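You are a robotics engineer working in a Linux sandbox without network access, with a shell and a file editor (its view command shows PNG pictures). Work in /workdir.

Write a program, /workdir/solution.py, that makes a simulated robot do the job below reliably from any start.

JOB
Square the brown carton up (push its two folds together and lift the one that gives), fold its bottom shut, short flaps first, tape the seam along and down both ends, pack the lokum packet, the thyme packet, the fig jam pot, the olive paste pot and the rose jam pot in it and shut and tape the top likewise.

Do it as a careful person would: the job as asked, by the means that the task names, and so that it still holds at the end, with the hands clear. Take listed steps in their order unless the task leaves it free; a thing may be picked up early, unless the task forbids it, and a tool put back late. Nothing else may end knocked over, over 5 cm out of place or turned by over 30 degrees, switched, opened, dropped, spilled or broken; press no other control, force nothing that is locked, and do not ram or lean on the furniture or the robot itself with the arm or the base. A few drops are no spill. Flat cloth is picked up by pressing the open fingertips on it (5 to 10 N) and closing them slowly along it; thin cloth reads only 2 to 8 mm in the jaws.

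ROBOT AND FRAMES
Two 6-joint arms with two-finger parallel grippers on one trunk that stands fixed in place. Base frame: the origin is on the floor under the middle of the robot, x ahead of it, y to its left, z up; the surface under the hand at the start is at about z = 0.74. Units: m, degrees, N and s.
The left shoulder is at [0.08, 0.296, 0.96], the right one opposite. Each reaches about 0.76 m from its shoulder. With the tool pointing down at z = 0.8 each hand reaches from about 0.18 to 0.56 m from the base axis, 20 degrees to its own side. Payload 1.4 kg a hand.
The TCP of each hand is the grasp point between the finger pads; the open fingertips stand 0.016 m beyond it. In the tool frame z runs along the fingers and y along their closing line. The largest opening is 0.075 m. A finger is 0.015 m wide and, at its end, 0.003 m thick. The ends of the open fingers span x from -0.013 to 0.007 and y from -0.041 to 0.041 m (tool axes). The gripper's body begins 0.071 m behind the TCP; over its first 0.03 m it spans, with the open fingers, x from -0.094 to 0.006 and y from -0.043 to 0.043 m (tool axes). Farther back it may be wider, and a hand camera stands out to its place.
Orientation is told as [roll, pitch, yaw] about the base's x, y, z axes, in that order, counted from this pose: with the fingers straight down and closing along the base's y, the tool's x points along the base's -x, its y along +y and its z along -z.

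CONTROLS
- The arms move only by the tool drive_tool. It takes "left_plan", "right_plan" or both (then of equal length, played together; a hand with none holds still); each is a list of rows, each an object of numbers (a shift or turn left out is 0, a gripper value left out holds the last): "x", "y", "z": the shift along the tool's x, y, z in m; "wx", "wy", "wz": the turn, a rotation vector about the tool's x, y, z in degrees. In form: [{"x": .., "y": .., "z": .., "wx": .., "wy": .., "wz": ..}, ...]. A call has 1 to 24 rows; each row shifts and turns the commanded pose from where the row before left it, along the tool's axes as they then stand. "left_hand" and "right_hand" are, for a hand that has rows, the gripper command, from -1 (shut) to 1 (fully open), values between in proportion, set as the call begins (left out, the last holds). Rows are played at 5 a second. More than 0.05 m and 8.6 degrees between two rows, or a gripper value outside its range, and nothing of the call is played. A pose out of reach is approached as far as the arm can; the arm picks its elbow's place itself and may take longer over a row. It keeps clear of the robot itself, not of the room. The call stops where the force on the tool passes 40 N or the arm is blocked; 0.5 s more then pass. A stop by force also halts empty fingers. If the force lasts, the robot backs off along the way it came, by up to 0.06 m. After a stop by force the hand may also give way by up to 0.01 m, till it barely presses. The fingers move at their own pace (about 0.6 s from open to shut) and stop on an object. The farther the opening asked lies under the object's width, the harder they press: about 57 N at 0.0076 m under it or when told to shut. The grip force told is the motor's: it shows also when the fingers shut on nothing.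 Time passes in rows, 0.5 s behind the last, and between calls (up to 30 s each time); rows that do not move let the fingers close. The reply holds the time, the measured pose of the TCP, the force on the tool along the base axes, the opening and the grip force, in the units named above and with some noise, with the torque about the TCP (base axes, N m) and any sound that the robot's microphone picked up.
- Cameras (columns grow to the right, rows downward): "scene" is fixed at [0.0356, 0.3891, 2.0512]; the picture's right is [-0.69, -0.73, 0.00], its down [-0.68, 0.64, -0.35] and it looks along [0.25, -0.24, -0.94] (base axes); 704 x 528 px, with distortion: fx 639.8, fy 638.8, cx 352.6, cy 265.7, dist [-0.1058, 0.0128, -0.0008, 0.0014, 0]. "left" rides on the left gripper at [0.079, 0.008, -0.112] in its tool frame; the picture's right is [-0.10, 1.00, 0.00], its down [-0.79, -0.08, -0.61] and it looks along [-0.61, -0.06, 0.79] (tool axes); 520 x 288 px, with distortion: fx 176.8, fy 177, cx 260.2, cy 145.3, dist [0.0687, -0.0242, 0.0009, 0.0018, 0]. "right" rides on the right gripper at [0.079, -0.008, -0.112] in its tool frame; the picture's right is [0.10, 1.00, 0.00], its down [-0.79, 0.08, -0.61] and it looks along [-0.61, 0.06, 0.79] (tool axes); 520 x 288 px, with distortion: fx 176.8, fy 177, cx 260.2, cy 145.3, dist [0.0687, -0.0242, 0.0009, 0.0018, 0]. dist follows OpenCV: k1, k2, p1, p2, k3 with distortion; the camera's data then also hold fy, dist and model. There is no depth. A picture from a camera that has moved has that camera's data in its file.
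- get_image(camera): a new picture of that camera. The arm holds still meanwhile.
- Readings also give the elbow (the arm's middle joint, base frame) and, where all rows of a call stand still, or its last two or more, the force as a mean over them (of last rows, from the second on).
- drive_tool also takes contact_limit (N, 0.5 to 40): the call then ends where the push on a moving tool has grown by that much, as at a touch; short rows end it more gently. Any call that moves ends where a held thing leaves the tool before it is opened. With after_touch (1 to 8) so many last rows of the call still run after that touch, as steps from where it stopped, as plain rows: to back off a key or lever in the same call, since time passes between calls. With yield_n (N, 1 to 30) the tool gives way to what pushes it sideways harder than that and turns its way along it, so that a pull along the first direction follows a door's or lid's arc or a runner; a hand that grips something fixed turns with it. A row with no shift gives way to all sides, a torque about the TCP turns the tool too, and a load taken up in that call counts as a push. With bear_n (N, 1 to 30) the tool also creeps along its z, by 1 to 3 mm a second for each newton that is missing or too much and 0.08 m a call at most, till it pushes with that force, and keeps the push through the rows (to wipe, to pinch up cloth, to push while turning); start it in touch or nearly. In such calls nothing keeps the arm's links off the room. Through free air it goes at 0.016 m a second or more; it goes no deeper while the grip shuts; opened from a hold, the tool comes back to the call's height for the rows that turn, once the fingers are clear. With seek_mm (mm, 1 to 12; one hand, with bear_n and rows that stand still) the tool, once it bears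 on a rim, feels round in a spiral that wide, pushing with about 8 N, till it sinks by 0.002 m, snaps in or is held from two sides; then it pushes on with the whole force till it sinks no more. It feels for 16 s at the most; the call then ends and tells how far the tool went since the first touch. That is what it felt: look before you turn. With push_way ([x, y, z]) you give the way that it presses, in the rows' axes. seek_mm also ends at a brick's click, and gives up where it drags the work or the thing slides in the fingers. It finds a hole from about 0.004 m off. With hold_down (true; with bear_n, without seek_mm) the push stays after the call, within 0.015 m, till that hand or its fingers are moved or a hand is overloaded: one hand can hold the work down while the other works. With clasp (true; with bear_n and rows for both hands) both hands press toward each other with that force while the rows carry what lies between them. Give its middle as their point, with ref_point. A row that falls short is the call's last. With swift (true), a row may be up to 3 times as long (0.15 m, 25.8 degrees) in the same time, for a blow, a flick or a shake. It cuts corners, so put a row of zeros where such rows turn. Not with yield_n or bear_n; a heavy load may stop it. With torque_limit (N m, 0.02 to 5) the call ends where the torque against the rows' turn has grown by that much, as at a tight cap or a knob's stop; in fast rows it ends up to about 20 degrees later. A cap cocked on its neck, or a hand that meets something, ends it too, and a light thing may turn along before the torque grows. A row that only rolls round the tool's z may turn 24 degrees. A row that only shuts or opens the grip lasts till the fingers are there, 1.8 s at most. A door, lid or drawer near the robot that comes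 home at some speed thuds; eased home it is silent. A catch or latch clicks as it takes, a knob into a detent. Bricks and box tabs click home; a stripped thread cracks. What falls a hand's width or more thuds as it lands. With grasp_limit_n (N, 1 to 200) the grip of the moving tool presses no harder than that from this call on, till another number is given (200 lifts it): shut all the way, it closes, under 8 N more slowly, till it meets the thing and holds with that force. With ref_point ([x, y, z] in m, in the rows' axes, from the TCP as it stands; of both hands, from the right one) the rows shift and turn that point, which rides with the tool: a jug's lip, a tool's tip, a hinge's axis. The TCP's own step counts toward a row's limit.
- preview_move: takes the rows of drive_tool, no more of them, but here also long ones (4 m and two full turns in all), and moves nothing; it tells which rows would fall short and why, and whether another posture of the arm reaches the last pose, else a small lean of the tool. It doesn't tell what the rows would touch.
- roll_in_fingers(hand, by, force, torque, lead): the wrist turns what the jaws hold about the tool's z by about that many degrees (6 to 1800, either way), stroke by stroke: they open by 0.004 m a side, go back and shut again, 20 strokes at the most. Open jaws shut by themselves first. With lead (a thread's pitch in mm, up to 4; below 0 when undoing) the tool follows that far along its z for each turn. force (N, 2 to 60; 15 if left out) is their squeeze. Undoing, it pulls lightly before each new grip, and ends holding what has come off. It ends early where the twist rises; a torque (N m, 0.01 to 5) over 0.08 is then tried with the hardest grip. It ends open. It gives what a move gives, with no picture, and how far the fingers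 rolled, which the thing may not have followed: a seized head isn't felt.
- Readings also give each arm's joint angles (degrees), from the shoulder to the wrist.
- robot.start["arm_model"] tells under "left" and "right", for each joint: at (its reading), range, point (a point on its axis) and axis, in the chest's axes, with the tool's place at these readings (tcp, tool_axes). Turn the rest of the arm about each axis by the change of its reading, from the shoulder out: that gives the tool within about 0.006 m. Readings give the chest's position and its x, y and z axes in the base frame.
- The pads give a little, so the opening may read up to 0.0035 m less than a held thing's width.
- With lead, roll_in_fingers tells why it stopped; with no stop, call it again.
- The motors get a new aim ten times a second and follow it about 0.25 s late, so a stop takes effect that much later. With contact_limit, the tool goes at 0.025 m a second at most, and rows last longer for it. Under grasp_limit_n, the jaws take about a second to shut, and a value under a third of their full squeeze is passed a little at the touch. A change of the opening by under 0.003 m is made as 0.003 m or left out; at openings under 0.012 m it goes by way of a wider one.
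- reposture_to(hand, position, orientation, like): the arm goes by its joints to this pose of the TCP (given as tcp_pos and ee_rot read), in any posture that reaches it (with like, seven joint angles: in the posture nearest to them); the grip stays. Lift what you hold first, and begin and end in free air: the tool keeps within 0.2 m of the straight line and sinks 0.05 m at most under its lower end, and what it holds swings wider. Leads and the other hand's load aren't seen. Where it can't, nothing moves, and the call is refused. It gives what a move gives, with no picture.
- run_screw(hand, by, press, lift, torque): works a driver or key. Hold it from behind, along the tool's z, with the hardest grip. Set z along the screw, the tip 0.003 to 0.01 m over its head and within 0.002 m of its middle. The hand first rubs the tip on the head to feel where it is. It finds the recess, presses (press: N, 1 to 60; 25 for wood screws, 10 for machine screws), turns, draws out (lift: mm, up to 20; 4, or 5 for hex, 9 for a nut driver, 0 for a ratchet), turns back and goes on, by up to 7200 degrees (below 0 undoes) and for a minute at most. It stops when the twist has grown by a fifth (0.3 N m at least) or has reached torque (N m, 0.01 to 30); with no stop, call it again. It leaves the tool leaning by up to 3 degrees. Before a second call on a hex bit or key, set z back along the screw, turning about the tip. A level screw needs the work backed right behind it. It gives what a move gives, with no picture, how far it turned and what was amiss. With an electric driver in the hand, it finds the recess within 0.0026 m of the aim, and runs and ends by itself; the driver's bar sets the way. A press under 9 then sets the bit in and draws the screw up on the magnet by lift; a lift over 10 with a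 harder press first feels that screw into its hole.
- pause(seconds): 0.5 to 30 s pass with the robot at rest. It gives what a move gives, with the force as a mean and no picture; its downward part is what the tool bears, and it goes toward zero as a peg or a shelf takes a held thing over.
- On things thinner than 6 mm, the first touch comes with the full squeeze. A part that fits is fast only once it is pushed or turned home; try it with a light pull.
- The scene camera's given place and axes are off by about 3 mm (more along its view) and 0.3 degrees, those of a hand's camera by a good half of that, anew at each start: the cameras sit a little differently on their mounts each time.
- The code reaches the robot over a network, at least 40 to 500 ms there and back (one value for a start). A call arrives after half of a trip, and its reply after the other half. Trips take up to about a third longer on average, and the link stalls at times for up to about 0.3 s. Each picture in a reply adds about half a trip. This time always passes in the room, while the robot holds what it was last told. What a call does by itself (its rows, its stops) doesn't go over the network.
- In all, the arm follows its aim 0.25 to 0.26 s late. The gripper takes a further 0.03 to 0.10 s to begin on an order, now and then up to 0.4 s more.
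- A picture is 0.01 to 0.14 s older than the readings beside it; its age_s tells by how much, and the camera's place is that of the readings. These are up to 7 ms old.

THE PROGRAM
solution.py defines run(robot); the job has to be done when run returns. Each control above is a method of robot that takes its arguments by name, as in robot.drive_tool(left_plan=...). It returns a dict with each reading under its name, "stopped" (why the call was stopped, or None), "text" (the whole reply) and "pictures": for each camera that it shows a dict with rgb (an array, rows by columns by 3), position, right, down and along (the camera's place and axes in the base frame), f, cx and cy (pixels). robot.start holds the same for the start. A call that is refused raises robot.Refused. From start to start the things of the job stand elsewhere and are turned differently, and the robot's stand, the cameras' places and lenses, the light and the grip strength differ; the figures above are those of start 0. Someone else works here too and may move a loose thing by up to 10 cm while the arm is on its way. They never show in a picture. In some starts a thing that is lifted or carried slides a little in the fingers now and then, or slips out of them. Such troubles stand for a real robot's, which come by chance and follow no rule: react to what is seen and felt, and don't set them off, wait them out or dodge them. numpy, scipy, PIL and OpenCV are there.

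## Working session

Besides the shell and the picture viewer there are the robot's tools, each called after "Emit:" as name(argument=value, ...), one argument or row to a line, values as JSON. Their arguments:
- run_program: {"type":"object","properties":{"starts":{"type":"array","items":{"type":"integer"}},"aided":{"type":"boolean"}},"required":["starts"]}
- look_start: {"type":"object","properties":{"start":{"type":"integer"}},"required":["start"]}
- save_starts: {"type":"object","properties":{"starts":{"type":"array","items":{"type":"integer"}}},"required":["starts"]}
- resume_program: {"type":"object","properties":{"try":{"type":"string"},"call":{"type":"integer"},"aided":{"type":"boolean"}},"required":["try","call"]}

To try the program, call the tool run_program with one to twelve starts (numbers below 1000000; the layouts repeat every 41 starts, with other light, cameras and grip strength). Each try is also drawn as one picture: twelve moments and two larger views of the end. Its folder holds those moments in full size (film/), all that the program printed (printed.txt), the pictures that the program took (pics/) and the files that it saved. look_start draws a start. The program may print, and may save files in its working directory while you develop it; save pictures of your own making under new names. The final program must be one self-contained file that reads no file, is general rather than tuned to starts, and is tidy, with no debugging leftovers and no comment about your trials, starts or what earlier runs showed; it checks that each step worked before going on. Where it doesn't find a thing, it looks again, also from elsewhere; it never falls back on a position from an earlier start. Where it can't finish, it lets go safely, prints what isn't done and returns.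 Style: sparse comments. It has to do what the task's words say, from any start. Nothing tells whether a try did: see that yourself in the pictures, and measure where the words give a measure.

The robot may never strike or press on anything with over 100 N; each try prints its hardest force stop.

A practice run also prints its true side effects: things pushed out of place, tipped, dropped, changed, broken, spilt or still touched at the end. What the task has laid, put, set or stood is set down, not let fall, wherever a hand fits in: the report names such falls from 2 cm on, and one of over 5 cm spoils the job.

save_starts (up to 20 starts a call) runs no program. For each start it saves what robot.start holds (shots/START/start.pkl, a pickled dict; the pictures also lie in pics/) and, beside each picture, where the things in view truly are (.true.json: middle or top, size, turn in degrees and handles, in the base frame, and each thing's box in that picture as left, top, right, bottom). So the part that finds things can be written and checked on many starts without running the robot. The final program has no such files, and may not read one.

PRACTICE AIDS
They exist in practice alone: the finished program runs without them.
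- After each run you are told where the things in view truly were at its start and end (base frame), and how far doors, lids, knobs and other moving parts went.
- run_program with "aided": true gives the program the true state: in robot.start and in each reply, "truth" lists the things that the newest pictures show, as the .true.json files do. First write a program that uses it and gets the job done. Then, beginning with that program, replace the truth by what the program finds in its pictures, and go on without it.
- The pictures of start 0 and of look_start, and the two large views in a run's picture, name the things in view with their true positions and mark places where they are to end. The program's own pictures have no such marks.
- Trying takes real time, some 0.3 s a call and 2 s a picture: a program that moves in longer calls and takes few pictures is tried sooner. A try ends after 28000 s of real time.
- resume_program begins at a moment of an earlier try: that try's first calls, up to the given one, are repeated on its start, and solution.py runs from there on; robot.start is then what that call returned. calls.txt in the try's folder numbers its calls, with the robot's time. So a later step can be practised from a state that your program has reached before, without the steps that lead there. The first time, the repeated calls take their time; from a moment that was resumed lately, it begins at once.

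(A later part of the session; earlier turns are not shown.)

```bash
cd /workdir && sed -n 268,546p steps.py
```

```text
        if self.sweep({'left': push}, angles, lambda angle: np.interp(angle, (25, 55, 90), (0, 4, 6.5)), 10, {'right': hold(-0.009, 3.5)}):
            self.move('left', push(89, 10))
        self.note('crease', 'back')
        self.move('right', hold(0), hold(0.085), speed=0.1)
        self.carton = self.carton.but(back=89, far=90, near=90)
        self.park('right')
        self.robot.pause(seconds=6)
        self.move('left', push(75), push(50), push(35), push(30, 0, 0.03), speed=0.08)
        self.check_flap('back', 52)

    def press_back_flap(self):
        """Keeps the short flaps, which lie under the back flap, out of the front flap's way."""
        def press(angle, force=0, up=0):
            point = V(0.028, -0.04, self.carton.rim + CARD + 0.042 * cosd(angle) / sind(angle) + up)
            return Aim(self.carton.frame @ tip_at(point, leaning(10, 17)), -force * Z)

        self.park('left')
        self.approach('right', [0], lambda _: [press(50, up=0.03)], 0, lambda: self.see('scene', 'right'))
        self.reach('right', press(50, up=0.008).pose)
        self.move('right', press(60, 1), press(75, 3), press(88, 6), speed=0.05)
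        self.carton = self.carton.but(back=88, far=90, near=90)

    def fold_bottom_shorts(self):
        """One hand holds the carton by its front flap while the other folds."""
        if self.carton.flaps['far'] < 60:
            goal = self.carton.place + self.fold_spot - self.carton.but(angle=90, keep='front').place
            self.shift(goal, 10)
            self.lead('left', self.take_flap('left', [SIDE_GRIPS['left']]), goal)
            self.see()
            self.fold_short('right')
        if self.carton.flaps['near'] < 60:
            self.take_flap('right', [SIDE_GRIPS['right']])
            self.leave_flap('left')
            self.fold_short('left')
            self.leave_flap('right')

    def fold_longs(self):
        self.shift(self.tape_spots[self.carton.stance])
        for _ in range(3):
            if self.carton.flaps['back'] < 42:
                self.park('left')
                self.fold_back_flap()
        if self.carton.flaps['back'] < 42:
            raise Trouble('the back long flap does not stay folded')
        if self.carton.stance == 'sealed' or self.carton.flaps['front'] > 15:
            self.press_back_flap()
            self.bend_long('front', 82, 43, 12)
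            self.move('right', pose := self.right.aim.pose, pose + 0.07 * Z, speed=0.1)
            self.carton = self.carton.but(back=53)
        else:
            self.bend_long('front', 82, 43, 12)

    def take_gun(self):
        """Turns the lying gun so that the hand can take it the way that it tapes, and lifts it."""
        def aims(_):
            pose = lying_gun(self.places['tape gun']) @ TAPING_GRIP
            return [pose + 0.07 * Z, pose]

        def handy(place):
            poses = [lying_gun(place) @ grip + z * Z for grip in (TAPING_GRIP, gun_grip(-0.08, 25, -1)) for z in (0, 0.07)]
            return min(map(self.right.room, poses)) > 12

        for _ in range(3):
            if min(map(self.right.room, aims(0))) < 5:
                goal = next(filter(handy, self.spots('tape gun', range(-30, 91, 10))), None)
                if goal is None:
                    raise Trouble('there is no room to turn the tape gun')
                self.slide_gun(goal)
            self.travel('right', aims(0)[0], 0.06)
            self.locate('tape gun', 'right')
            if min(map(self.right.room, aims(0))) < 5 or aims(0)[0].gap(self.right.aim.pose)[0] > 0.02:
                continue
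            self.reach('right', aims(0)[0])
            self.reach('right', aims(0)[1], speed=0.08)
            if 0.018 < self.rig.jaws('right', 0, 200) < 0.027:
                self.right.load = (4.5, TAPING_GRIP.inv() @ V(0.02, -0.005, 0))
                return self.lift('right', 'tape gun', placed(TAPING_GRIP.inv(), GUN_BALLS), 0.1)
            self.rig.jaws('right', 0.06)
            self.move('right', aims(0)[0])
        raise Trouble('the tape gun is not to be taken')

    def check_hold(self):
        """The gun has to sit in the fingers as it was taken."""
        tool = self.right.pose
        seat = tool.inv() @ find_held_gun(self.views('right'), tool @ TAPING_GRIP.inv())
        self.note('seat', *(TAPING_GRIP @ seat @ ROLLER - ROLLER))
        if np.linalg.norm(TAPING_GRIP @ seat @ ROLLER - ROLLER) > 0.02:
            self.held['right'] = placed(seat, GUN_BALLS)
            raise Slipped('the tape gun has slid in the fingers')

    def hold_flaps(self):
        """Presses both long flaps down with the open left hand."""
        def press(angle, force):
            point = V(0, 0.05, self.carton.rim + CARD + 0.031 * cosd(angle) / sind(angle))
            return Aim(self.carton.frame @ tip_at(point, leaning(-90, 35)), -force * Z)

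        self.approach('left', [0], lambda _: [press(45, 0).pose + 0.03 * Z], 0.075, lambda: self.see('scene', 'left'))
        self.move('left', press(45, 0), press(55, 2), press(70, 8), press(88, 14), speed=0.06, wait=1)
        self.carton = self.carton.but(front=89, back=89, near=90, far=90)
        with suppress(Trouble):
            self.see('scene', 'left')
        self.carton, self.or_else = self.carton.but(front=90, back=90), [self.carton.but(front=45, back=53)]

    def run_tape(self):
        """Up the far wall, along the seam and down the near wall, where the blade cuts."""
        def roll(y, z, lean, ahead=0, down=0, tilt=0):
            return Aim(gun_at(frame, y, z, lean, tilt) @ TAPING_GRIP, frame.R @ V(0, ahead, -down), TAPING_GRIP.inv() @ ROLLER)

        def roller():
            return frame.inv() @ self.right.pose @ TAPING_GRIP.inv() @ ROLLER

        def unrolls(stop, force):
            """Rolls on to a place on the seam. Whether tape is heard to come off the reel."""
            y, lean = ((-0.055, 15), (-0.02, 28), (0.02, 42), (0.055, 55), (0.08, 62))[stop]
            self.follow(0.05, 1.5, right=[roll(y, roller()[2], lean, 0, force)])
            return re.search(r'heard:.*\brip', self.rig.reply['text'])

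        def hold(force, up=0, out=0):
            return Aim(frame @ tip_at(V(out, -0.025, top + up), leaning(-150, 52)), force * frame.R @ V(0, 0.2, -1))

        frame, top = self.carton.frame, self.carton.rim + CARD
        level = top + 0.007
        self.travel('right', roll(-0.14, level + 0.02, -5))
        self.check_hold()
        self.move('right', roll(-0.14, level + 0.02, -5), roll(-0.14, level - 0.07, -8), speed=0.08)
        self.move('right', roll(-0.118, level - 0.07, -8), roll(-0.118, level - 0.07, -8, 5), speed=0.04, wait=1)
        wall = roller()[1]
        self.note('gun wall', level - top, wall)
        if abs(wall + 0.115) > 0.022:
            raise Trouble('the roller does not find the far wall')
        self.follow(right=[roll(wall, level - depth, -6, 5) for depth in (0.06, 0.042, 0.03, 0.025)])
        wall = roller()[1]
        self.move('right', roll(wall, level - 0.025, -6), speed=0.04)
        for _ in range(3):
            self.move('right', roll(wall - 0.004, level - 0.02, -5), roll(wall - 0.002, level + 0.004, -5), speed=0.04)
            for _ in range(4):
                self.follow(drag=1, right=[roll(wall + 0.023, level + 0.004, -5)])
                if roller()[1] > wall + 0.02:
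                    break
            self.follow(drag=2, right=[roll(wall + 0.028, level, -5, 0, 5.5)])
            if roller()[2] > level - 0.008:
                break
        else:
            raise Trouble('the roller does not get over the edge')
        self.follow(drag=2, right=[roll(wall + 0.042, level, 5, 0, 7), roll(wall + 0.06, level + 0.002, 15, 0, 7.5)])
        self.note('gun top')
        pose = self.left.aim.pose
        self.move('left', pose, pose + frame.R @ V(0, 0.02, 0.022))
        self.move('left', frame @ tip_at(V(0.12, 0.07, top + 0.06), leaning(-120, 55)), grip={'left': 0})
        for stop, force in enumerate((8, 8, 7.5, 6.5), 1):
            if not unrolls(stop, force):
                for again in (stop - 1, max(stop - 2, 0), stop - 1, stop):
                    unrolls(again, 10)
        self.move('left', hold(0, 0.04, 0.06), hold(0, 0.025, 0.015), hold(0, 0.008))
        if not any(self.move('left', hold(0), hold(force), speed=0.05) for force in (14, 11, 8)):
            raise Trouble('the left hand cannot hold the carton')
        self.note('gun end')
        level = roller()[2]
        for y in np.arange(0.086, 0.14, 0.008):
            self.follow(drag=1.5, right=[roll(y, level, 65, 0, 4.8)])
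            if roller()[2] < level - 0.012:
                break
        y, tilt = wall + 0.232, np.interp(frame.p[0], (0.39, 0.42), (7, 4))
        for depth in np.arange(0.024, 0.06, 0.006):
            self.follow(drag=2.5, right=[roll(y + 0.005, level - depth, 66, tilt=tilt)])
            if roller()[2] < level - 0.025:
                break
        for depth in (0.03, 0.036, 0.042, 0.048):
            self.follow(drag=1.5, right=[roll(y, level - depth, 66, -2.5, tilt=tilt)])
            if roller()[2] < level - 0.027:
                break
        self.follow(drag=1.5, right=[roll(y, level - depth - 0.002, 66, -5.5, tilt=tilt)])
        y = roller()[1]
        if y < wall + 0.205 or roller()[2] > level - 0.012:
            raise Trouble('the roller does not find the near wall')
        self.follow(drag=2.5, right=[roll(y, level - depth, 71 - 180 * depth, -6, tilt=tilt + 60 * depth) for depth in (0.042, 0.054, 0.066)])
        self.note('gun down')
        self.follow(right=[roll(roller()[1], level - 0.066, lean, -4, tilt=tilt + 4) for lean in (48, 33)])
        y = roller()[1]
        self.move('left', hold(9))
        self.move('right', roll(y, level - 0.06, 50, -2, tilt=tilt + 1), roll(y + 0.006, level - 0.055, 55, tilt=tilt), speed=0.05)
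        self.move('left', hold(0), hold(0, 0.025, 0.015), hold(0, 0.04, 0.05))
        self.park('left')
        self.move('right', roll(y + 0.02, level - 0.04, 47, tilt=tilt), roll(y + 0.028, level + 0.02, 42), speed=0.08)

    def check_tape(self):
        """Whether the tape lies along the seam and down both ends. It shows badly in glare, so there are several looks."""
        for part, hand in (('top', 'left'), ('near', 'left'), ('far', 'right')):
            patches = tape_patches(self.carton, part)
            points = np.vstack([patch @ (0.035 * CORNERS * V(1, 0.4, 0)) for patch in patches])
            seen, before = [[tape_contrast(view, patch) for patch in patches] for view in self.views('scene')], []
            while np.max(seen, 0).min() < 0.08 and len(before) < 3:
                self.watch(hand, points, 0.26, before, patches[0].R[:, 2])
                seen += [[tape_contrast(view, patch) for patch in patches] for view in self.views(hand)]
                before.append(self.camera_place(hand))
            self.note('tape', part, np.round(seen, 2).tolist())
            if ((np.max(seen, 0) < 0.08) & ((np.array(seen) >= 0).sum(0) > 1)).any():
                return False
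        return True

    def tape(self):
        shut = self.carton.stance in self.begun and self.carton.flaps['front'] > 75
        if shut and self.check_tape():
            return
        spot = self.tape_spots[self.carton.stance]
        if not shut:
            self.shift(spot, 2.3)
        elif not self.is_at(spot, 2.3):
            self.nudge(spot)
        self.take_gun()
        self.hold_flaps()
        if not self.is_at(spot, 4):
            raise Trouble('the carton is not in its place for taping')
        self.begun += (self.carton.stance,)
        self.run_tape()
        self.put_down('right')
        self.park('right')
        self.look_over()
        if self.carton.flaps['front'] < 75 or not self.check_tape():
            raise Trouble('the tape does not lie right')

    def drag_shut(self, goal):
        self.park('left')
        behind = self.carton.frame.R.T @ unit((self.carton.place - goal) * V(1, 1, 0))
        self.drag(goal, self.carton.rim + CARD, [0.025 * behind[:2]], (WIDE / 2, LONG / 2))

    def nudge(self, goal):
        """Brings the shut carton to a place by pushes on its walls, off their middle to turn it."""
        def contact(wall, offset):
            return rz(wall) @ V(-CARD, 0, 0) + rz(wall) @ V(-1, offset, 0) * V(WIDE, LONG, 0) / 2

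        def change(wall, offset, length):
            lever = np.cross(Z, contact(wall, offset)) / 0.085
            slide = length * np.linalg.solve(np.eye(3) + np.outer(lever, lever), rz(wall)[:, 0])
            return self.carton.frame.R @ slide + np.degrees(lever @ slide / 0.085) * Z

        def aims(wall, offset, length, option):
            spot = self.carton.frame @ Pose(contact(wall, offset) + (self.carton.rim - 0.018) * Z, rz(wall))
            return [spot @ tip_at(V(x, 0, z), tool(*option)) for x, z in ((-0.022, 0.045), (-0.022, 0), (length - 0.005, 0))]

        def tool(azimuth, lean, roll):
            return leaning(azimuth, lean) @ rz(roll)

        def hands(wall, offset, length):
            return [hand for hand in SIDE if self.choose(hand, options, partial(aims, wall, offset, length), 0, space, ample=1)]

        edge, space = Space([(Pose((0.1, 0, -0.08)), V(0.1, 0.2, 0.1))]), self.space(skip=['carton'])
        options = [option for option in product((0, -40, 40, -75, 75), (10, 25, 40), range(0, 360, 45))
                   if edge.clearance(placed(tip_at(-0.005 * X, tool(*option)), hand_balls(0))).min() > -0.008]
        pushes = list(product(range(0, 360, 90), (0, -0.4, 0.4, -0.8, 0.8), (0.008, 0.016, 0.028, 0.045)))
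        if np.hypot(*(goal - self.carton.place)[:2]) > 0.05:
            self.drag_shut(goal)
        for attempt in range(12):
            if self.is_at(goal, 1.1 + 0.1 * attempt):
                return
            changes = np.array([change(*push) for push in pushes])
            left = (goal - self.carton.place - changes) / V(0.01, 0.01, 2.5)
            then = np.linalg.norm(left[:, None] - changes / V(0.01, 0.01, 2.5), axis=2).min(1)
            ranked = [pushes[k] for k in np.argsort(np.minimum(np.linalg.norm(left, axis=1), then + 0.6) + 0.2 * np.linalg.norm(left, axis=1))]
            push, hand = next(((push, hand) for push in ranked[:30] for hand in hands(*push)), (None, None))
            if push is None:
                break
            self.park(OTHER[hand])
            way = aims(*push, self.approach(hand, options, partial(aims, *push), 0, lambda: self.see('scene', hand), cost=lambda option: 0.1 * abs(option[0])))
            self.reach(hand, way[1])
            self.move(hand, Aim(way[2], 0.6 * unit(way[2].p - way[1].p)), speed=0.04, wait=1)
            self.move(hand, *[pose + way[2].p - way[1].p - 0.02 * unit(way[2].p - way[1].p) for pose in way[1::-1]], speed=0.08)
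            self.carton = self.carton.but(self.carton.place + change(*push))
            self.note('nudge', hand, push, self.carton.place.round(3))
            self.see('scene', hand)
        raise Trouble('the carton does not get to its place')

    def tip_over(self, force, askew):
        """Lifts the carton between two fingertips beside its centre of weight, so that it swings a quarter turn. They grip only when nearly level."""
        def pivot(hand, option, y, z, gap=0, force=0):
            side, point = SIDE[hand], V(0, 0, 0.016)
            pose = tip_at(V(side * (WIDE / 2 + CARD + gap), y, z), leaning(90 + 90 * side + option[0], 78) @ rz(option[1]), point)
            return Aim(self.carton.frame @ pose, -side * force * self.carton.frame.R[:, 0], point)
```

```bash
cd /workdir && cat eyes.py carton.py && cat work.py | sed -n 1,330p
```

```text
from sight import *

# ---------------------------------------------------------------- the cameras, and finding the arms' errors

SCENE_SPREAD = V(0.3, 0.3, 0.3, 0.003, 0.003, 0.004)


def given_pose(picture):
    R = np.column_stack([picture['right'], picture['down'], picture['along']])
    return Pose(picture['position'], Rotation.from_matrix(R).as_matrix())


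class Eyes:
    def __init__(self, rig):
        self.rig = rig
        pictures = rig.robot.start['pictures']
        self.mounts = {hand: arm.said.inv() @ given_pose(pictures[hand]) for hand, arm in rig.arms.items()}
        self.scene, self.scene_errors = given_pose(pictures['scene']), np.zeros(6)
        self.wood = {camera: V(4.1, 0.55, -0.02) for camera in pictures}

    def mount(self, hand):
        errors = self.rig.arms[hand].errors
        return self.mounts[hand] @ Pose(errors[14:], turn(errors[11:14]))

    def place(self, camera, joints):
        if camera == 'scene':
            return self.scene @ Pose(self.scene_errors[3:], turn(self.scene_errors[:3]))
        arm = self.rig.arms[camera]
        return arm.forward(joints + arm.errors[:6]) @ self.mount(camera)

    def view(self, camera, picture=None):
        picture = picture or self.rig.robot.get_image(camera=camera)['pictures'][camera]
        arms = self.rig.arms
        joints = None if camera == 'scene' else arms[camera].joints - arms[camera].errors[:6]
        balls = np.vstack([arm_balls(arm, arm.joints, hand_balls(arm.width)) for arm in arms.values()])
        view = View(camera, picture, self.place(camera, joints), balls, self.wood)
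        view.joints = joints
        return view

    def learn_wood(self, views):
        points = GRID[70:150:2, 100:350:2] + TABLE * Z
        for camera in self.wood:
            tone = np.vstack([lookup(view.tone, view.project(points)).reshape(-1, 3) for view in views if view.camera == camera])
            tone = tone[(abs(tone[:, 1] - 0.55) < 0.17) & (abs(tone[:, 2] + 0.02) < 0.06) & (tone[:, 0] > 3.3)]
            for width in (0.04, 0.03):
                if len(tone) > 50:
                    self.wood[camera] = np.median(tone[abs(tone[:, 2] - self.wood[camera][2]) < width], axis=0)
        for view in views:
            view.kept.clear()

    def set_errors(self, x, views):
        self.rig.left.calibrate(x[:17])
        self.rig.right.calibrate(x[17:34])
        self.scene_errors = x[34:40]
        for view in views:
            view.pose = self.place(view.camera, view.joints)

    def calibrate(self, views, matches, widths, flat=None):
        """Makes the views agree on the room's features and, if given, on the flat carton's edges."""
        spread = np.r_[ARM_SPREAD, ARM_SPREAD, SCENE_SPREAD, 0.02, 0.02, 5]
        x = np.r_[self.rig.left.errors, self.rig.right.errors, self.scene_errors, np.zeros(3)]
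        first, second, rays_a, rays_b = matches
        for width in widths:
            poses, moves = [view.pose for view in views], np.zeros((len(views), 6, len(x)))
            for k, step in enumerate(np.diag(spread)[:40]):
                self.set_errors(x + 0.01 * step, views)
                for n, (view, pose) in enumerate(zip(views, poses)):
                    spin = view.pose.R @ pose.R.T
                    moves[n, :, k] = 100 * np.r_[spin[2, 1], spin[0, 2], spin[1, 0], view.pose.p - pose.p]
            self.set_errors(x, views)
            R, p = np.array([pose.R for pose in poses]), np.array([pose.p for pose in poses])
            a, b = np.einsum('nij,nj->ni', R[first], rays_a), np.einsum('nij,nj->ni', R[second], rays_b)
            t = p[second] - p[first]
            ta, tb, ab = np.cross(t, a), np.cross(t, b), np.cross(a, b)
            size = np.sqrt((ta ** 2 + tb ** 2).sum(1, keepdims=True)) + 1e-9
            miss = (ab * t).sum(1, keepdims=True) / size
            shift = ab - miss / size * (np.cross(a, ta) + np.cross(b, tb))
            on_a = np.hstack([np.cross(a, -tb - miss / size * np.cross(ta, t)), -shift]) / size
            on_b = np.hstack([np.cross(b, ta - miss / size * np.cross(tb, t)), shift]) / size
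            weight = (np.linalg.norm(t, axis=1, keepdims=True) > 0.03) / (1 + (miss / width) ** 2) / max(0.008, width)
            J = [weight * (np.einsum('ni,nik->nk', on_a, moves[first]) + np.einsum('ni,nik->nk', on_b, moves[second]))]
            want = [-(weight * miss)[:, 0]]
            if flat is not None:
                model = Boxes(flat_carton(flat + x[40:]).plates())
                for n, view in enumerate(views):
                    if terms := edge_terms(view, model, width / 3):
                        points, slope = model.place(*terms[:2]), terms[2]
                        rows = -np.hstack([np.cross(points - view.pose.p, slope), slope]) @ moves[n]
                        spin = np.radians(np.cross(points - model.p.mean(0), slope)[:, 2])
                        rows[:, 40:] = np.column_stack([slope[:, :2], spin]) * spread[40:]
                        J, want = J + [rows], want + [terms[3]]
            J, want = np.vstack(J), np.concatenate(want)
            x = x + spread * np.linalg.solve(J.T @ J + np.eye(len(x)), J.T @ want - x / spread)
            self.set_errors(x, views)
        return np.mean(np.abs(miss) < 0.006)


def match_features(views):
    sift = cv2.SIFT_create(contrastThreshold=0.015, enable_precise_upscale=True)
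    found, matches = [], []
    for view in views:
        keys, marks = sift.detectAndCompute(cv2.cvtColor(view.rgb, cv2.COLOR_RGB2GRAY), np.uint8(view.free))
        found.append((view.rays([key.pt for key in keys]), np.sqrt(marks / marks.sum(1, keepdims=True))) if len(keys) > 9 else None)
    for i, j in zip(*np.triu_indices(len(views), 1)):
        if found[i] and found[j]:
            likeness = found[i][1] @ found[j][1].T
            best, top = likeness.argmax(1), np.partition(likeness, -2, axis=1)[:, -2:]
            sure = np.flatnonzero((likeness.argmax(0)[best] == np.arange(len(best))) & (1 - top[:, 1] < 0.55 * (1 - top[:, 0])))
            if len(sure) >= 6:
                matches += [(i, j, found[i][0][k], found[j][0][best[k]]) for k in sure]
    return [np.array(column) for column in zip(*matches)]


def flat_carton(x):
    return Carton('lying', [*x, 2, 0, 0, 0, 0])


def find_flat(views):
    """x, y and yaw of the flat carton, or None."""
    x, score = search([(chart(views, 'card', 0.008), lambda u, v: patch(u, v, 0.12, 0.17, 0.02))], range(0, 180, 5))
    if score < 0.3:
        return None
    x = climb(lambda x: overlap(views, [('card', [on_table(*x) @ (CORNERS * V(0.12, 0.17, 0.004) + 0.004 * Z)])])[0], x, (0.004, 0.004, 2), 2)[0]

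    def slots(x):
        lines = on_table(*x) @ np.array([[[s * u, v + 0.03, 0.01] for s in (-1, 1) for u in np.linspace(0.06, 0.11, 8)]
                                        for v in np.linspace(-0.012, 0.012, 17)])
        depth = [np.nanmean(np.where(lookup(view.free, uv) > 0.99, lookup(view.tone, uv)[..., 0], np.nan), axis=1)
                 for view in views for uv in [view.project(lines)] if (lookup(view.free, uv) > 0.99).mean(1).min() > 0.3]
        return sum(np.median(light) - light.min() for light in depth)

    x = max(x, x - V(0, 0, 180), key=slots)
    return fit_edges(views, lambda x: flat_carton(x).plates(), x, V(0.01, 0.01, 3))
from core import *

# ---------------------------------------------------------------- the carton

LONG, WIDE, WALL, CARD, FLAP, SLOT = 0.2, 0.14, 0.102, 0.0035, 0.071, 0.003
WALLS = ('front', 'far', 'back', 'near')


def on_table(x, y, yaw):
    return Pose((x, y, TABLE), rz(yaw))


def place_of(pose):
    return V(*pose.p[:2], pose.yaw)


class Carton:
    """Lying on its front wall, standing on its open lower flaps, tipped from there onto its far wall, or standing on its sealed bottom.

    Standing, its x runs from the front wall to the back wall and its y from the far wall to the near wall.
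    Its state is its place, the angle between its walls, and how far each upper flap is folded in.
    """

    def __init__(self, stance, state):
        self.stance, self.state = stance, np.array(state, float)
        self.place, self.angle = self.state[:3], self.state[3]
        self.flaps = dict(zip(WALLS, self.state[4:]))
        self.frame = on_table(*self.place)
        if stance == 'lying':
            self.pose = self.frame @ Pose((0, 0, CARD + WIDE * sind(self.angle) / 2), ry(-90))
        elif stance == 'tipped':
            self.pose = self.frame @ Pose((0, 0, CARD + LONG / 2), rx(90) @ rz(90 - self.angle))
        else:
            self.pose = self.frame + (WALL / 2 + (FLAP if stance == 'open' else 0.0015)) * Z
        self.rim = self.pose.p[2] + WALL / 2 - TABLE

    def but(self, place=None, angle=None, keep=None, **flaps):
        """The same with some changes; the wall to keep stays where it is."""
        place, angle = self.place if place is None else place, self.angle if angle is None else angle
        new = Carton(self.stance, [*place, angle, *{**self.flaps, **flaps}.values()])
        return new.but(new.place + (self.hinge(keep).p - new.hinge(keep).p) * V(1, 1, 0)) if keep else new

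    def hinge(self, wall, end=1):
        """The crease of a wall's upper flap: x inward, y along it, z along the wall."""
        slant = V(sind(self.angle), -cosd(self.angle), 0)
        middle, inward = {'front': (-WIDE / 2 * slant, 0), 'far': (-LONG / 2 * Y, self.angle),
                          'back': (WIDE / 2 * slant, 180), 'near': (LONG / 2 * Y, self.angle + 180)}[wall]
        return self.pose @ Pose(middle + end * (WALL / 2 - 0.004 * (wall in ('far', 'near'))) * Z, rz(inward))

    def plates(self):
        """Each wall with its upper and its lower flap, as poses and half sizes."""
        boxes = []
        for wall, length in zip(WALLS, (LONG, WIDE, LONG, WIDE)):
            upper, lower = self.hinge(wall), self.hinge(wall, -1)
            height, flap = np.linalg.norm(upper.p - lower.p), V(CARD / 2, length / 2 - SLOT, FLAP / 2)
            boxes += [(lower @ Pose((-CARD / 2, 0, height / 2)), V(CARD / 2, length / 2, height / 2)),
                      (upper @ Pose(R=ry(self.flaps[wall])) @ Pose((-CARD / 2, 0, FLAP / 2)), flap),
                      (lower @ Pose(R=ry(-90 * (self.stance == 'sealed'))) @ Pose((-CARD / 2, 0, -FLAP / 2)), flap)]
        return boxes
from room import *

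# ---------------------------------------------------------------- moving about and looking round

NOTHING = np.zeros((0, 4))
BENCH = np.array(list(product((0.3, 0.41, 0.52), (-0.22, -0.08, 0.06), (TABLE, TABLE + 0.15))))


def pose_of(aim):
    return aim.pose if isinstance(aim, Aim) else aim


def back(pose, by):
    return pose @ Pose((0, 0, -by))


def across(v, way):
    return v - way * (way @ v) / (way @ way + 1e-9)


def lookouts(hand, mount):
    """Postures to look from, with their cameras' places and axes."""
    rng, found = np.random.default_rng(1), []
    while len(found) < 2500:
        R = leaning(rng.uniform(-180, 180), rng.uniform(0, 75)) @ rz(rng.uniform(-180, 180))
        pose = Pose(rng.uniform((0.2, -0.2, 0.8), (0.62, 0.65, 1.1)) * V(1, SIDE[hand], 1), R)
        q, room = solve(hand, pose)
        if room > 12 and q[2] > 45 and np.linalg.norm((pose @ mount).p - V(0.06, 0.3 * SIDE[hand], 0.96)) > 0.14:
            found.append((q, (pose @ mount).p, (pose @ mount).R))
    return [np.array(column) for column in zip(*found)]


def in_sight(places, frames, points):
    """The share of the points that each hand camera shows past its own fingers."""
    x, y, z = np.einsum('cpi,cij->jcp', points - places[:, None], frames)
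    return ((z > 0.08) & (abs(x) < 1.25 * z) & (y > -0.72 * z) & (y < np.where(abs(x) < 0.55 * z, -0.1, 0.65) * z)).mean(1)


class Worker:
    def __init__(self, robot):
        self.robot, self.rig = robot, Rig(robot)
        self.arms, self.left, self.right = self.rig.arms, self.rig.left, self.rig.right
        self.eyes = Eyes(self.rig)
        self.lookouts = {hand: lookouts(hand, self.eyes.mounts[hand]) for hand in SIDE}
        self.held = {hand: NOTHING for hand in SIDE}
        self.things = {'table': [TOP], 'unknown': [(Pose((0.6, 0, TABLE)), V(0.46, 0.9, 0.07)), (Pose((0.83, -0.15, TABLE)), V(0.3, 0.5, 0.3))]}
        self.places, self.homes, self.taken, self.lost, self.lies = {}, {}, {}, {}, {}
        self.bias, self.led = dict.fromkeys(SIDE, 0), {}
        self.tried, self.failed = Pose(), []
        self.carton, self.or_else, self.ground = None, [], np.ones(GRID.shape[:2])

    def move(self, hand, *aims, **options):
        self.bias[hand] = 0
        self.led.pop(hand, None)
        return self.rig.move(**{hand: list(aims)}, **options)

    def space(self, hand=None, skip=(), more=(), passing=()):
        """What the hand has to keep clear of, the other arm on its way included; without a hand, the room alone."""
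        boxes = [*TRUNK, *more] + [box for name, boxes in self.things.items() if name not in skip for box in boxes]
        boxes += [(on_table(*place), BULK[name]) for name, place in self.places.items() if name not in skip]
        if self.carton and 'carton' not in skip:
            boxes += self.carton.plates()
        others = [np.vstack([self.balls(other, pose_of(aim)) for aim in [self.arms[other].aim, *passing]])
                  for other in SIDE if hand not in (other, None)]
        return Space(boxes, *others)

    def balls(self, hand, pose, width=None):
        arm = self.arms[hand]
        return arm_balls(arm, arm.solve(pose), np.vstack([hand_balls(arm.width if width is None else width), self.held[hand]]))

    def margin(self, hand, aims, width, space):
        """The least of the degrees to the joints' limits and the millimetres to the room, fingertips aside."""
        arm, poses = self.arms[hand], [pose_of(aim) for aim in aims]
        room = min(arm.room(pose) for pose in poses)
        if room < 0:
            return room - 100
        return min(room, min(1000 * np.delete(space.clearance(self.balls(hand, pose, width)), FINGERTIPS).min() + 4 for pose in poses))

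    def choose(self, hand, options, aims, width=0, space=None, cost=lambda option: 0, ample=14):
        """The option whose aims the arm reaches best, or None. One that has just failed counts for less."""
        space, best = space or self.space(skip=['carton']), (-np.inf, None)
        for option in sorted(options, key=cost):
            if ample - cost(option) <= best[0]:
                break
            way = aims(option)
            margin = self.margin(hand, way, width, space)
            worth = min(margin, ample) - cost(option) - 7 * sum((V(*pose_of(way[0]).gap(pose)) < (0.012, 8)).all() for pose in self.failed)
            if margin >= 0 and worth > best[0]:
                best = worth, option
        return best[1]

    def travel(self, hand, goal, width=None, skip=(), margin=0.02):
        """Takes the hand to a pose by a free way; out of a tight place it first backs off."""
        arm, space = self.arms[hand], self.space(hand, skip)
        balls = np.vstack([hand_balls(max(arm.width, width or 0)), self.held[hand]])
        grip = {} if width is None else {hand: width}
        for _ in range(3):
            if arm.astray:
                self.rig.anchor(hand)
            way = find_way(arm, arm.solve(arm.aim.pose), arm.solve(pose_of(goal)), space, balls, margin)
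            if way is None:
                if space.clearance(self.balls(hand, arm.aim.pose)).min() > 0.01:
                    break
                self.move(hand, back(arm.aim.pose, 0.06), speed=0.08)
            elif self.move(hand, *map(arm.forward, way), joints=True, speed=0.12 if hand in self.taken else 0.22, spin=40, grip=grip):
                return
        raise Trouble(f'the {hand} arm finds no free way')

    def approach(self, hand, options, aims, width, look, **how):
        """Goes to the first aim of the best option and looks; anew if the thing has been moved meanwhile."""
        for _ in range(4):
            option = self.choose(hand, options, aims, width, **how)
            if option is None:
                raise Trouble(f'the {hand} hand cannot get there')
            self.tried = start = pose_of(aims(option)[0])
            self.travel(hand, start, width)
            look()
            if (V(*start.gap(pose_of(aims(option)[0]))) < (0.02, 15)).all():
                return option
        raise Trouble('the thing does not stay in its place')

    def reach(self, hand, pose, within=0.0015, speed=0.06):
        """Gets the fingertips to a pose in free air exactly."""
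        self.move(hand, pose, speed=speed, wait=1)
        for _ in range(3):
            if np.linalg.norm(self.arms[hand].tip - pose @ TIP) > within:
                self.rig.settle(hand)

    def follow(self, speed=0.04, drag=0, **ways):
        """Takes the hands through their aims against a drag, and takes out the error across each aim's force."""
        for aims in zip(*ways.values()):
            aims, sent = dict(zip(ways, aims)), {}
            for hand, aim in aims.items():
                step = across(aim.pose @ aim.at - self.led.get(hand, self.arms[hand].aim.pose) @ aim.at, aim.force)
                sent[hand] = Aim(aim.pose + self.bias[hand], aim.force + drag * step / max(np.linalg.norm(step), 0.005), aim.at)
            self.rig.move(**sent, speed=speed, spin=25)
            for hand, aim in aims.items():
                miss = across(aim.pose @ aim.at - self.arms[hand].pose @ aim.at, aim.force)
                self.led[hand], self.bias[hand] = aim.pose, np.clip(self.bias[hand] + 0.6 * miss, -0.015, 0.015)

    def sweep(self, pushes, angles, force, most, braces={}):
        """Takes each hand through its aims push(angle, force), adding the force that it lacks to keep up. A brace holds the carton in place."""
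        def capped(f):
            return f * min(1, most / (np.linalg.norm(f) + 1e-9))

        extra = dict.fromkeys(SIDE, 0)
        for angle in angles:
            aims = {hand: push(angle, force(angle)) for hand, push in pushes.items()}
            for _ in range(3):
                added = {hand: capped(aim.force + extra[hand]) - aim.force for hand, aim in aims.items()}
                counter = -sum(aim.force for aim in aims.values()) * V(0.5, 0.5, 0)
                added.update({hand: capped(counter + extra[hand]) for hand in braces})
                every = {**aims, **braces}
                self.rig.move(**{hand: Aim(aim.pose, aim.force + added[hand]) for hand, aim in every.items()}, speed=0.07)
                extra = {hand: added[hand] + 0.8 * self.arms[hand].lack() for hand in aims}
                extra.update({hand: added[hand] - counter + 0.8 * self.arms[hand].lack(V(1, 1, 0)) * V(1, 1, 0) for hand in braces})
                self.note('sweep', angle, every)
                lag = sum(np.linalg.norm((aim.pose @ TIP - self.arms[hand].tip) * V(1, 1, hand in aims)) for hand, aim in every.items())
                if lag < 0.007 * len(every):
                    break
            if lag > 0.012 + 0.006 * len(every):
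                return False
        return True

    @lru_cache(1)
    def slide_way(self, start, goal, half, skip):
        """Places to slide a thing through, clear of the others."""
        space = self.space(skip=('table', 'carton', *skip))
        outline = box_balls(Pose((0, 0, 0.01)), V(*half[:2], 0.001), 0.012)
        start, goal = V(*start), V(*goal[:2], start[2] + wrap(goal[2] - start[2]))
        ways = []
        for dx, dy, share in product((0, -0.03, 0.03, -0.06, 0.06), (0, -0.03, 0.03, -0.06, 0.06), (0.5, 0.15, 0.85)):
            middle = start + (goal - start) * V(0.5, 0.5, share) + V(dx, dy, 0)
            way = np.vstack([np.linspace(start, middle, 4), np.linspace(middle, goal, 4)[1:]])
            gaps = [space.clearance(placed(on_table(*place), outline)).min() for place in way]
            ways.append((np.minimum(gaps, 0.01).sum() - 0.05 * np.hypot(dx, dy) - 0.002 * abs(share - 0.5), way))
        return max(ways, key=lambda entry: entry[0])[1]

    def watch(self, hand, points, distance=0.33, unlike=(), facing=Z, screen=None):
        """Takes the hand to where its camera shows the points and the arm doesn't hide them from above."""
        arm, space = self.arms[hand], self.space(hand)
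        joints, places, frames = self.lookouts[hand]
        ways = points.mean(0) - places
        far = np.linalg.norm(ways, axis=1)
        score = (in_sight(places, frames, points) - 3 * abs(far - distance) + 1.5 * np.minimum(-ways @ facing / far, 0.6)
                 - 0.002 * np.abs(joints - arm.joints).max(1) + 1.5 * np.minimum(SIDE[hand] * -ways[:, 1], 0.1))
        for place in unlike:
            score += 3 * np.minimum(np.linalg.norm(places - place, axis=1), 0.2)
        best = (-np.inf, None)
        for k in np.argsort(-score):
            if score[k] < best[0]:
                break
            balls = arm_balls(arm, joints[k], hand_balls(0))
            if space.clearance(balls).min() > 0.05:
                best = max(best, (score[k] - self.hidden(balls, points) - (2 * screen.hide(places[k], points).mean() if screen else 0), k))
        if best[1] is None:
            raise Trouble(f'the {hand} hand has no place to look from')
        self.travel(hand, arm.forward(joints[best[1]]), 0)

    def camera_place(self, hand):
        return self.eyes.place(hand, self.arms[hand].joints).p

    def views(self, *cameras):
        return [self.eyes.view(camera) for camera in cameras or ('scene', 'left', 'right')]

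    def hidden(self, balls, points):
        """The share of the points that the balls hide from the scene camera."""
        rays = (points - self.eyes.scene.p) / np.linalg.norm(points - self.eyes.scene.p, axis=1, keepdims=True)
        return (np.linalg.norm(np.cross((balls[:, :3] - self.eyes.scene.p)[:, None], rays), axis=2) < balls[:, 3:] + 0.015).any(0).mean()

    def park(self, hand):
        """Takes the hand aside, where the arm hides the work least."""
        swings = SIDE[hand] * V(55, 75, 95, 115)
        poses = [Pose(self.arms[hand].foot + rz(swing) @ V(0.3, 0, 0.04), leaning(swing, 15)) for swing in swings]
        costs = [self.hidden(self.balls(hand, pose, 0), BENCH) for pose in poses] + 0.003 * abs(swings)
        self.travel(hand, poses[np.argmin(costs)], None if hand in self.taken else 0, margin=0.03)

    def tour(self, hand, marks, count=12):
        """Views of the marks from postures as unlike as can be."""
        arm, space = self.arms[hand], self.space(hand)
        joints, places, frames = self.lookouts[hand]
        share = [in_sight(places, frames, points) for points in marks]
        good = np.argsort(np.maximum(np.linalg.norm(places - marks[0].mean(0), axis=1), 0.55) - np.minimum(share[0], 0.5), kind='stable')[:400]
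        good = [k for k in good if space.clearance(arm_balls(arm, joints[k], hand_balls(0))).min() > 0.05]
        chosen, apart = [], np.full(len(good), 200.0)
        for _ in range(count):
            chosen.append(good[np.argmax(apart * (1 + share[0][good] + share[1][good]))])
            apart = np.minimum(apart, np.linalg.norm((joints[good] - joints[chosen[-1]]) * V(1, 1, 1, 1, 1, 0.6), axis=1))
        views = []
        while chosen:
            chosen.sort(key=lambda k: -np.abs(joints[k] - arm.joints).max())
            self.travel(hand, arm.forward(joints[chosen.pop()]), 0, margin=0.035)
            views += self.views(hand)
        self.park(hand)
        return views

    def survey(self):
        """Finds the arms' errors. Gives the views that this took."""
        for hand in SIDE:
            self.park(hand)
        views = self.views()
        self.eyes.learn_wood(views)
        leaflet = find_leaflet(views[:1], find_front(views[:1]))
        if leaflet is not None:
            self.things['unknown'][1:] = leaflet_boxes(leaflet)
        board = on_table(*(V(0.66, -0.15, 0) if leaflet is None else leaflet))
        marks = [board @ np.array([[x, y, 1.8 * x] for x in (0.02, 0.11) for y in (-0.15, 0, 0.15)]),
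                 board @ np.array([[x, y, 0] for x in (-0.3, -0.12) for y in (-0.15, 0.15)])]
        for hand in SIDE:
            views += self.tour(hand, marks)
        self.eyes.learn_wood(views)
        matches = match_features(views)
        self.eyes.calibrate(views, matches, (0.1, 0.07, 0.05, 0.03, 0.02, 0.015, 0.01, 0.007))
        self.eyes.calibrate(views, matches, (0.012, 0.009, 0.006, 0.005, 0.004, 0.004), find_flat(views))
        for arm in self.arms.values():
            arm.rebase()
        return views

    def seek(self, what, hand, finder, middle, views=None):
        """What the finder makes of the views; where that is nothing, of wider ones from other places."""
        views = views or self.views('scene', hand)
        for radius in (0.1, 0.14, 0.18, None):
            found = finder(views)
            if found is not None:
                return found
            if radius is None:
                raise Trouble(f'the {what} is not to be seen')
            self.watch(hand, ring(V(*middle[:2], TABLE), radius, 0.03), 0.25 + radius, [self.camera_place(hand)])
            views = self.views('scene', hand)

    def table_near(self, point, radius):
        return near(point, radius) & (ndi.maximum_filter(self.ground, 7) > 0.3)

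    def locate(self, name, hand, views=None, middle=None, radius=0.14):
        """Finds a thing near its last place or near the middle given. A good is most likely right there, or on the tray."""
        last = self.places[name] if middle is None else middle
        allowed = self.table_near(last, radius)
        if name in GOODS and 'tray' in self.places:
            allowed = np.maximum(allowed, 1.35 * (near(last, 0.035) if middle is None else covered(self.places['tray'], TRAY - 0.012)))
            for other in GOODS.keys() & self.places.keys() - {name}:
                allowed[near(self.places[other], 0.028)] *= 0.6
        place = self.seek(name, hand, lambda views: find_thing(views, name, allowed), last, views)
        if name in self.places and name != 'tape gun':
            place[2] += 180 * round((self.places[name][2] - place[2]) / 180)
        self.places[name] = place

    def look_for(self, name):
        """Finds a good that may have fallen, however it lies: first from afar, then close by from two sides."""
        def look(middle, radius, before):
            self.watch('left', ring(V(*middle[:2], TABLE), radius, 0.025), 0.19 + radius, before, screen=screen)
            before.append(self.camera_place('left'))
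            return self.views('left')

        others = {other: place for other, place in self.places.items() if other not in (name, 'tray')}
        screen = Boxes(self.carton.plates() + self.things['leaflet'] + [(on_table(*place), BULK[other]) for other, place in others.items()])
        allowed = np.all([~near(place, 0.03) for place in others.values()], 0)
        views, before = look(self.places[name], 0.6 * self.lost[name], []), []
        for radius in self.lost[name] + V(0, 0, 0.05, 0.1, 0.2):
            views += look(self.places[name], 0.6 * radius, before)
            x = spot_fallen(views + self.views('scene'), name, allowed & self.table_near(self.places[name], radius), screen)
            sides = []
            close = [*look(x, 0.04, sides), *look(x, 0.04, sides)]
            lie, place, _, (colour, edges) = find_lie(close, name, x)
            self.note('lie', name, x, lie, place, (colour, edges))
            if colour > 0.06 and edges > 0.5:
                self.places[name], self.lies[name] = place, lie
                return
            views += close
            allowed &= ~near(x, 0.03)
        raise Trouble(f'the {name} is not to be seen')

    def look_over(self, loose=()):
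        """Finds the carton anew, from a good place to look."""
        self.watch('left', np.array([pose.p for pose, _ in self.carton.plates()]), 0.36)
        self.carton = self.seek('carton', 'left', lambda views: find_carton(views, [self.carton, *self.or_else], loose), self.carton.place)
        self.or_else = []

    def see(self, *cameras, loose=()):
        """Finds the carton anew, from where the hands are."""
        found = find_carton(self.views(*cameras), [self.carton, *self.or_else], loose)
        if found is None:
            raise Trouble('the carton is not as expected')
        self.carton, self.or_else = found, []
```

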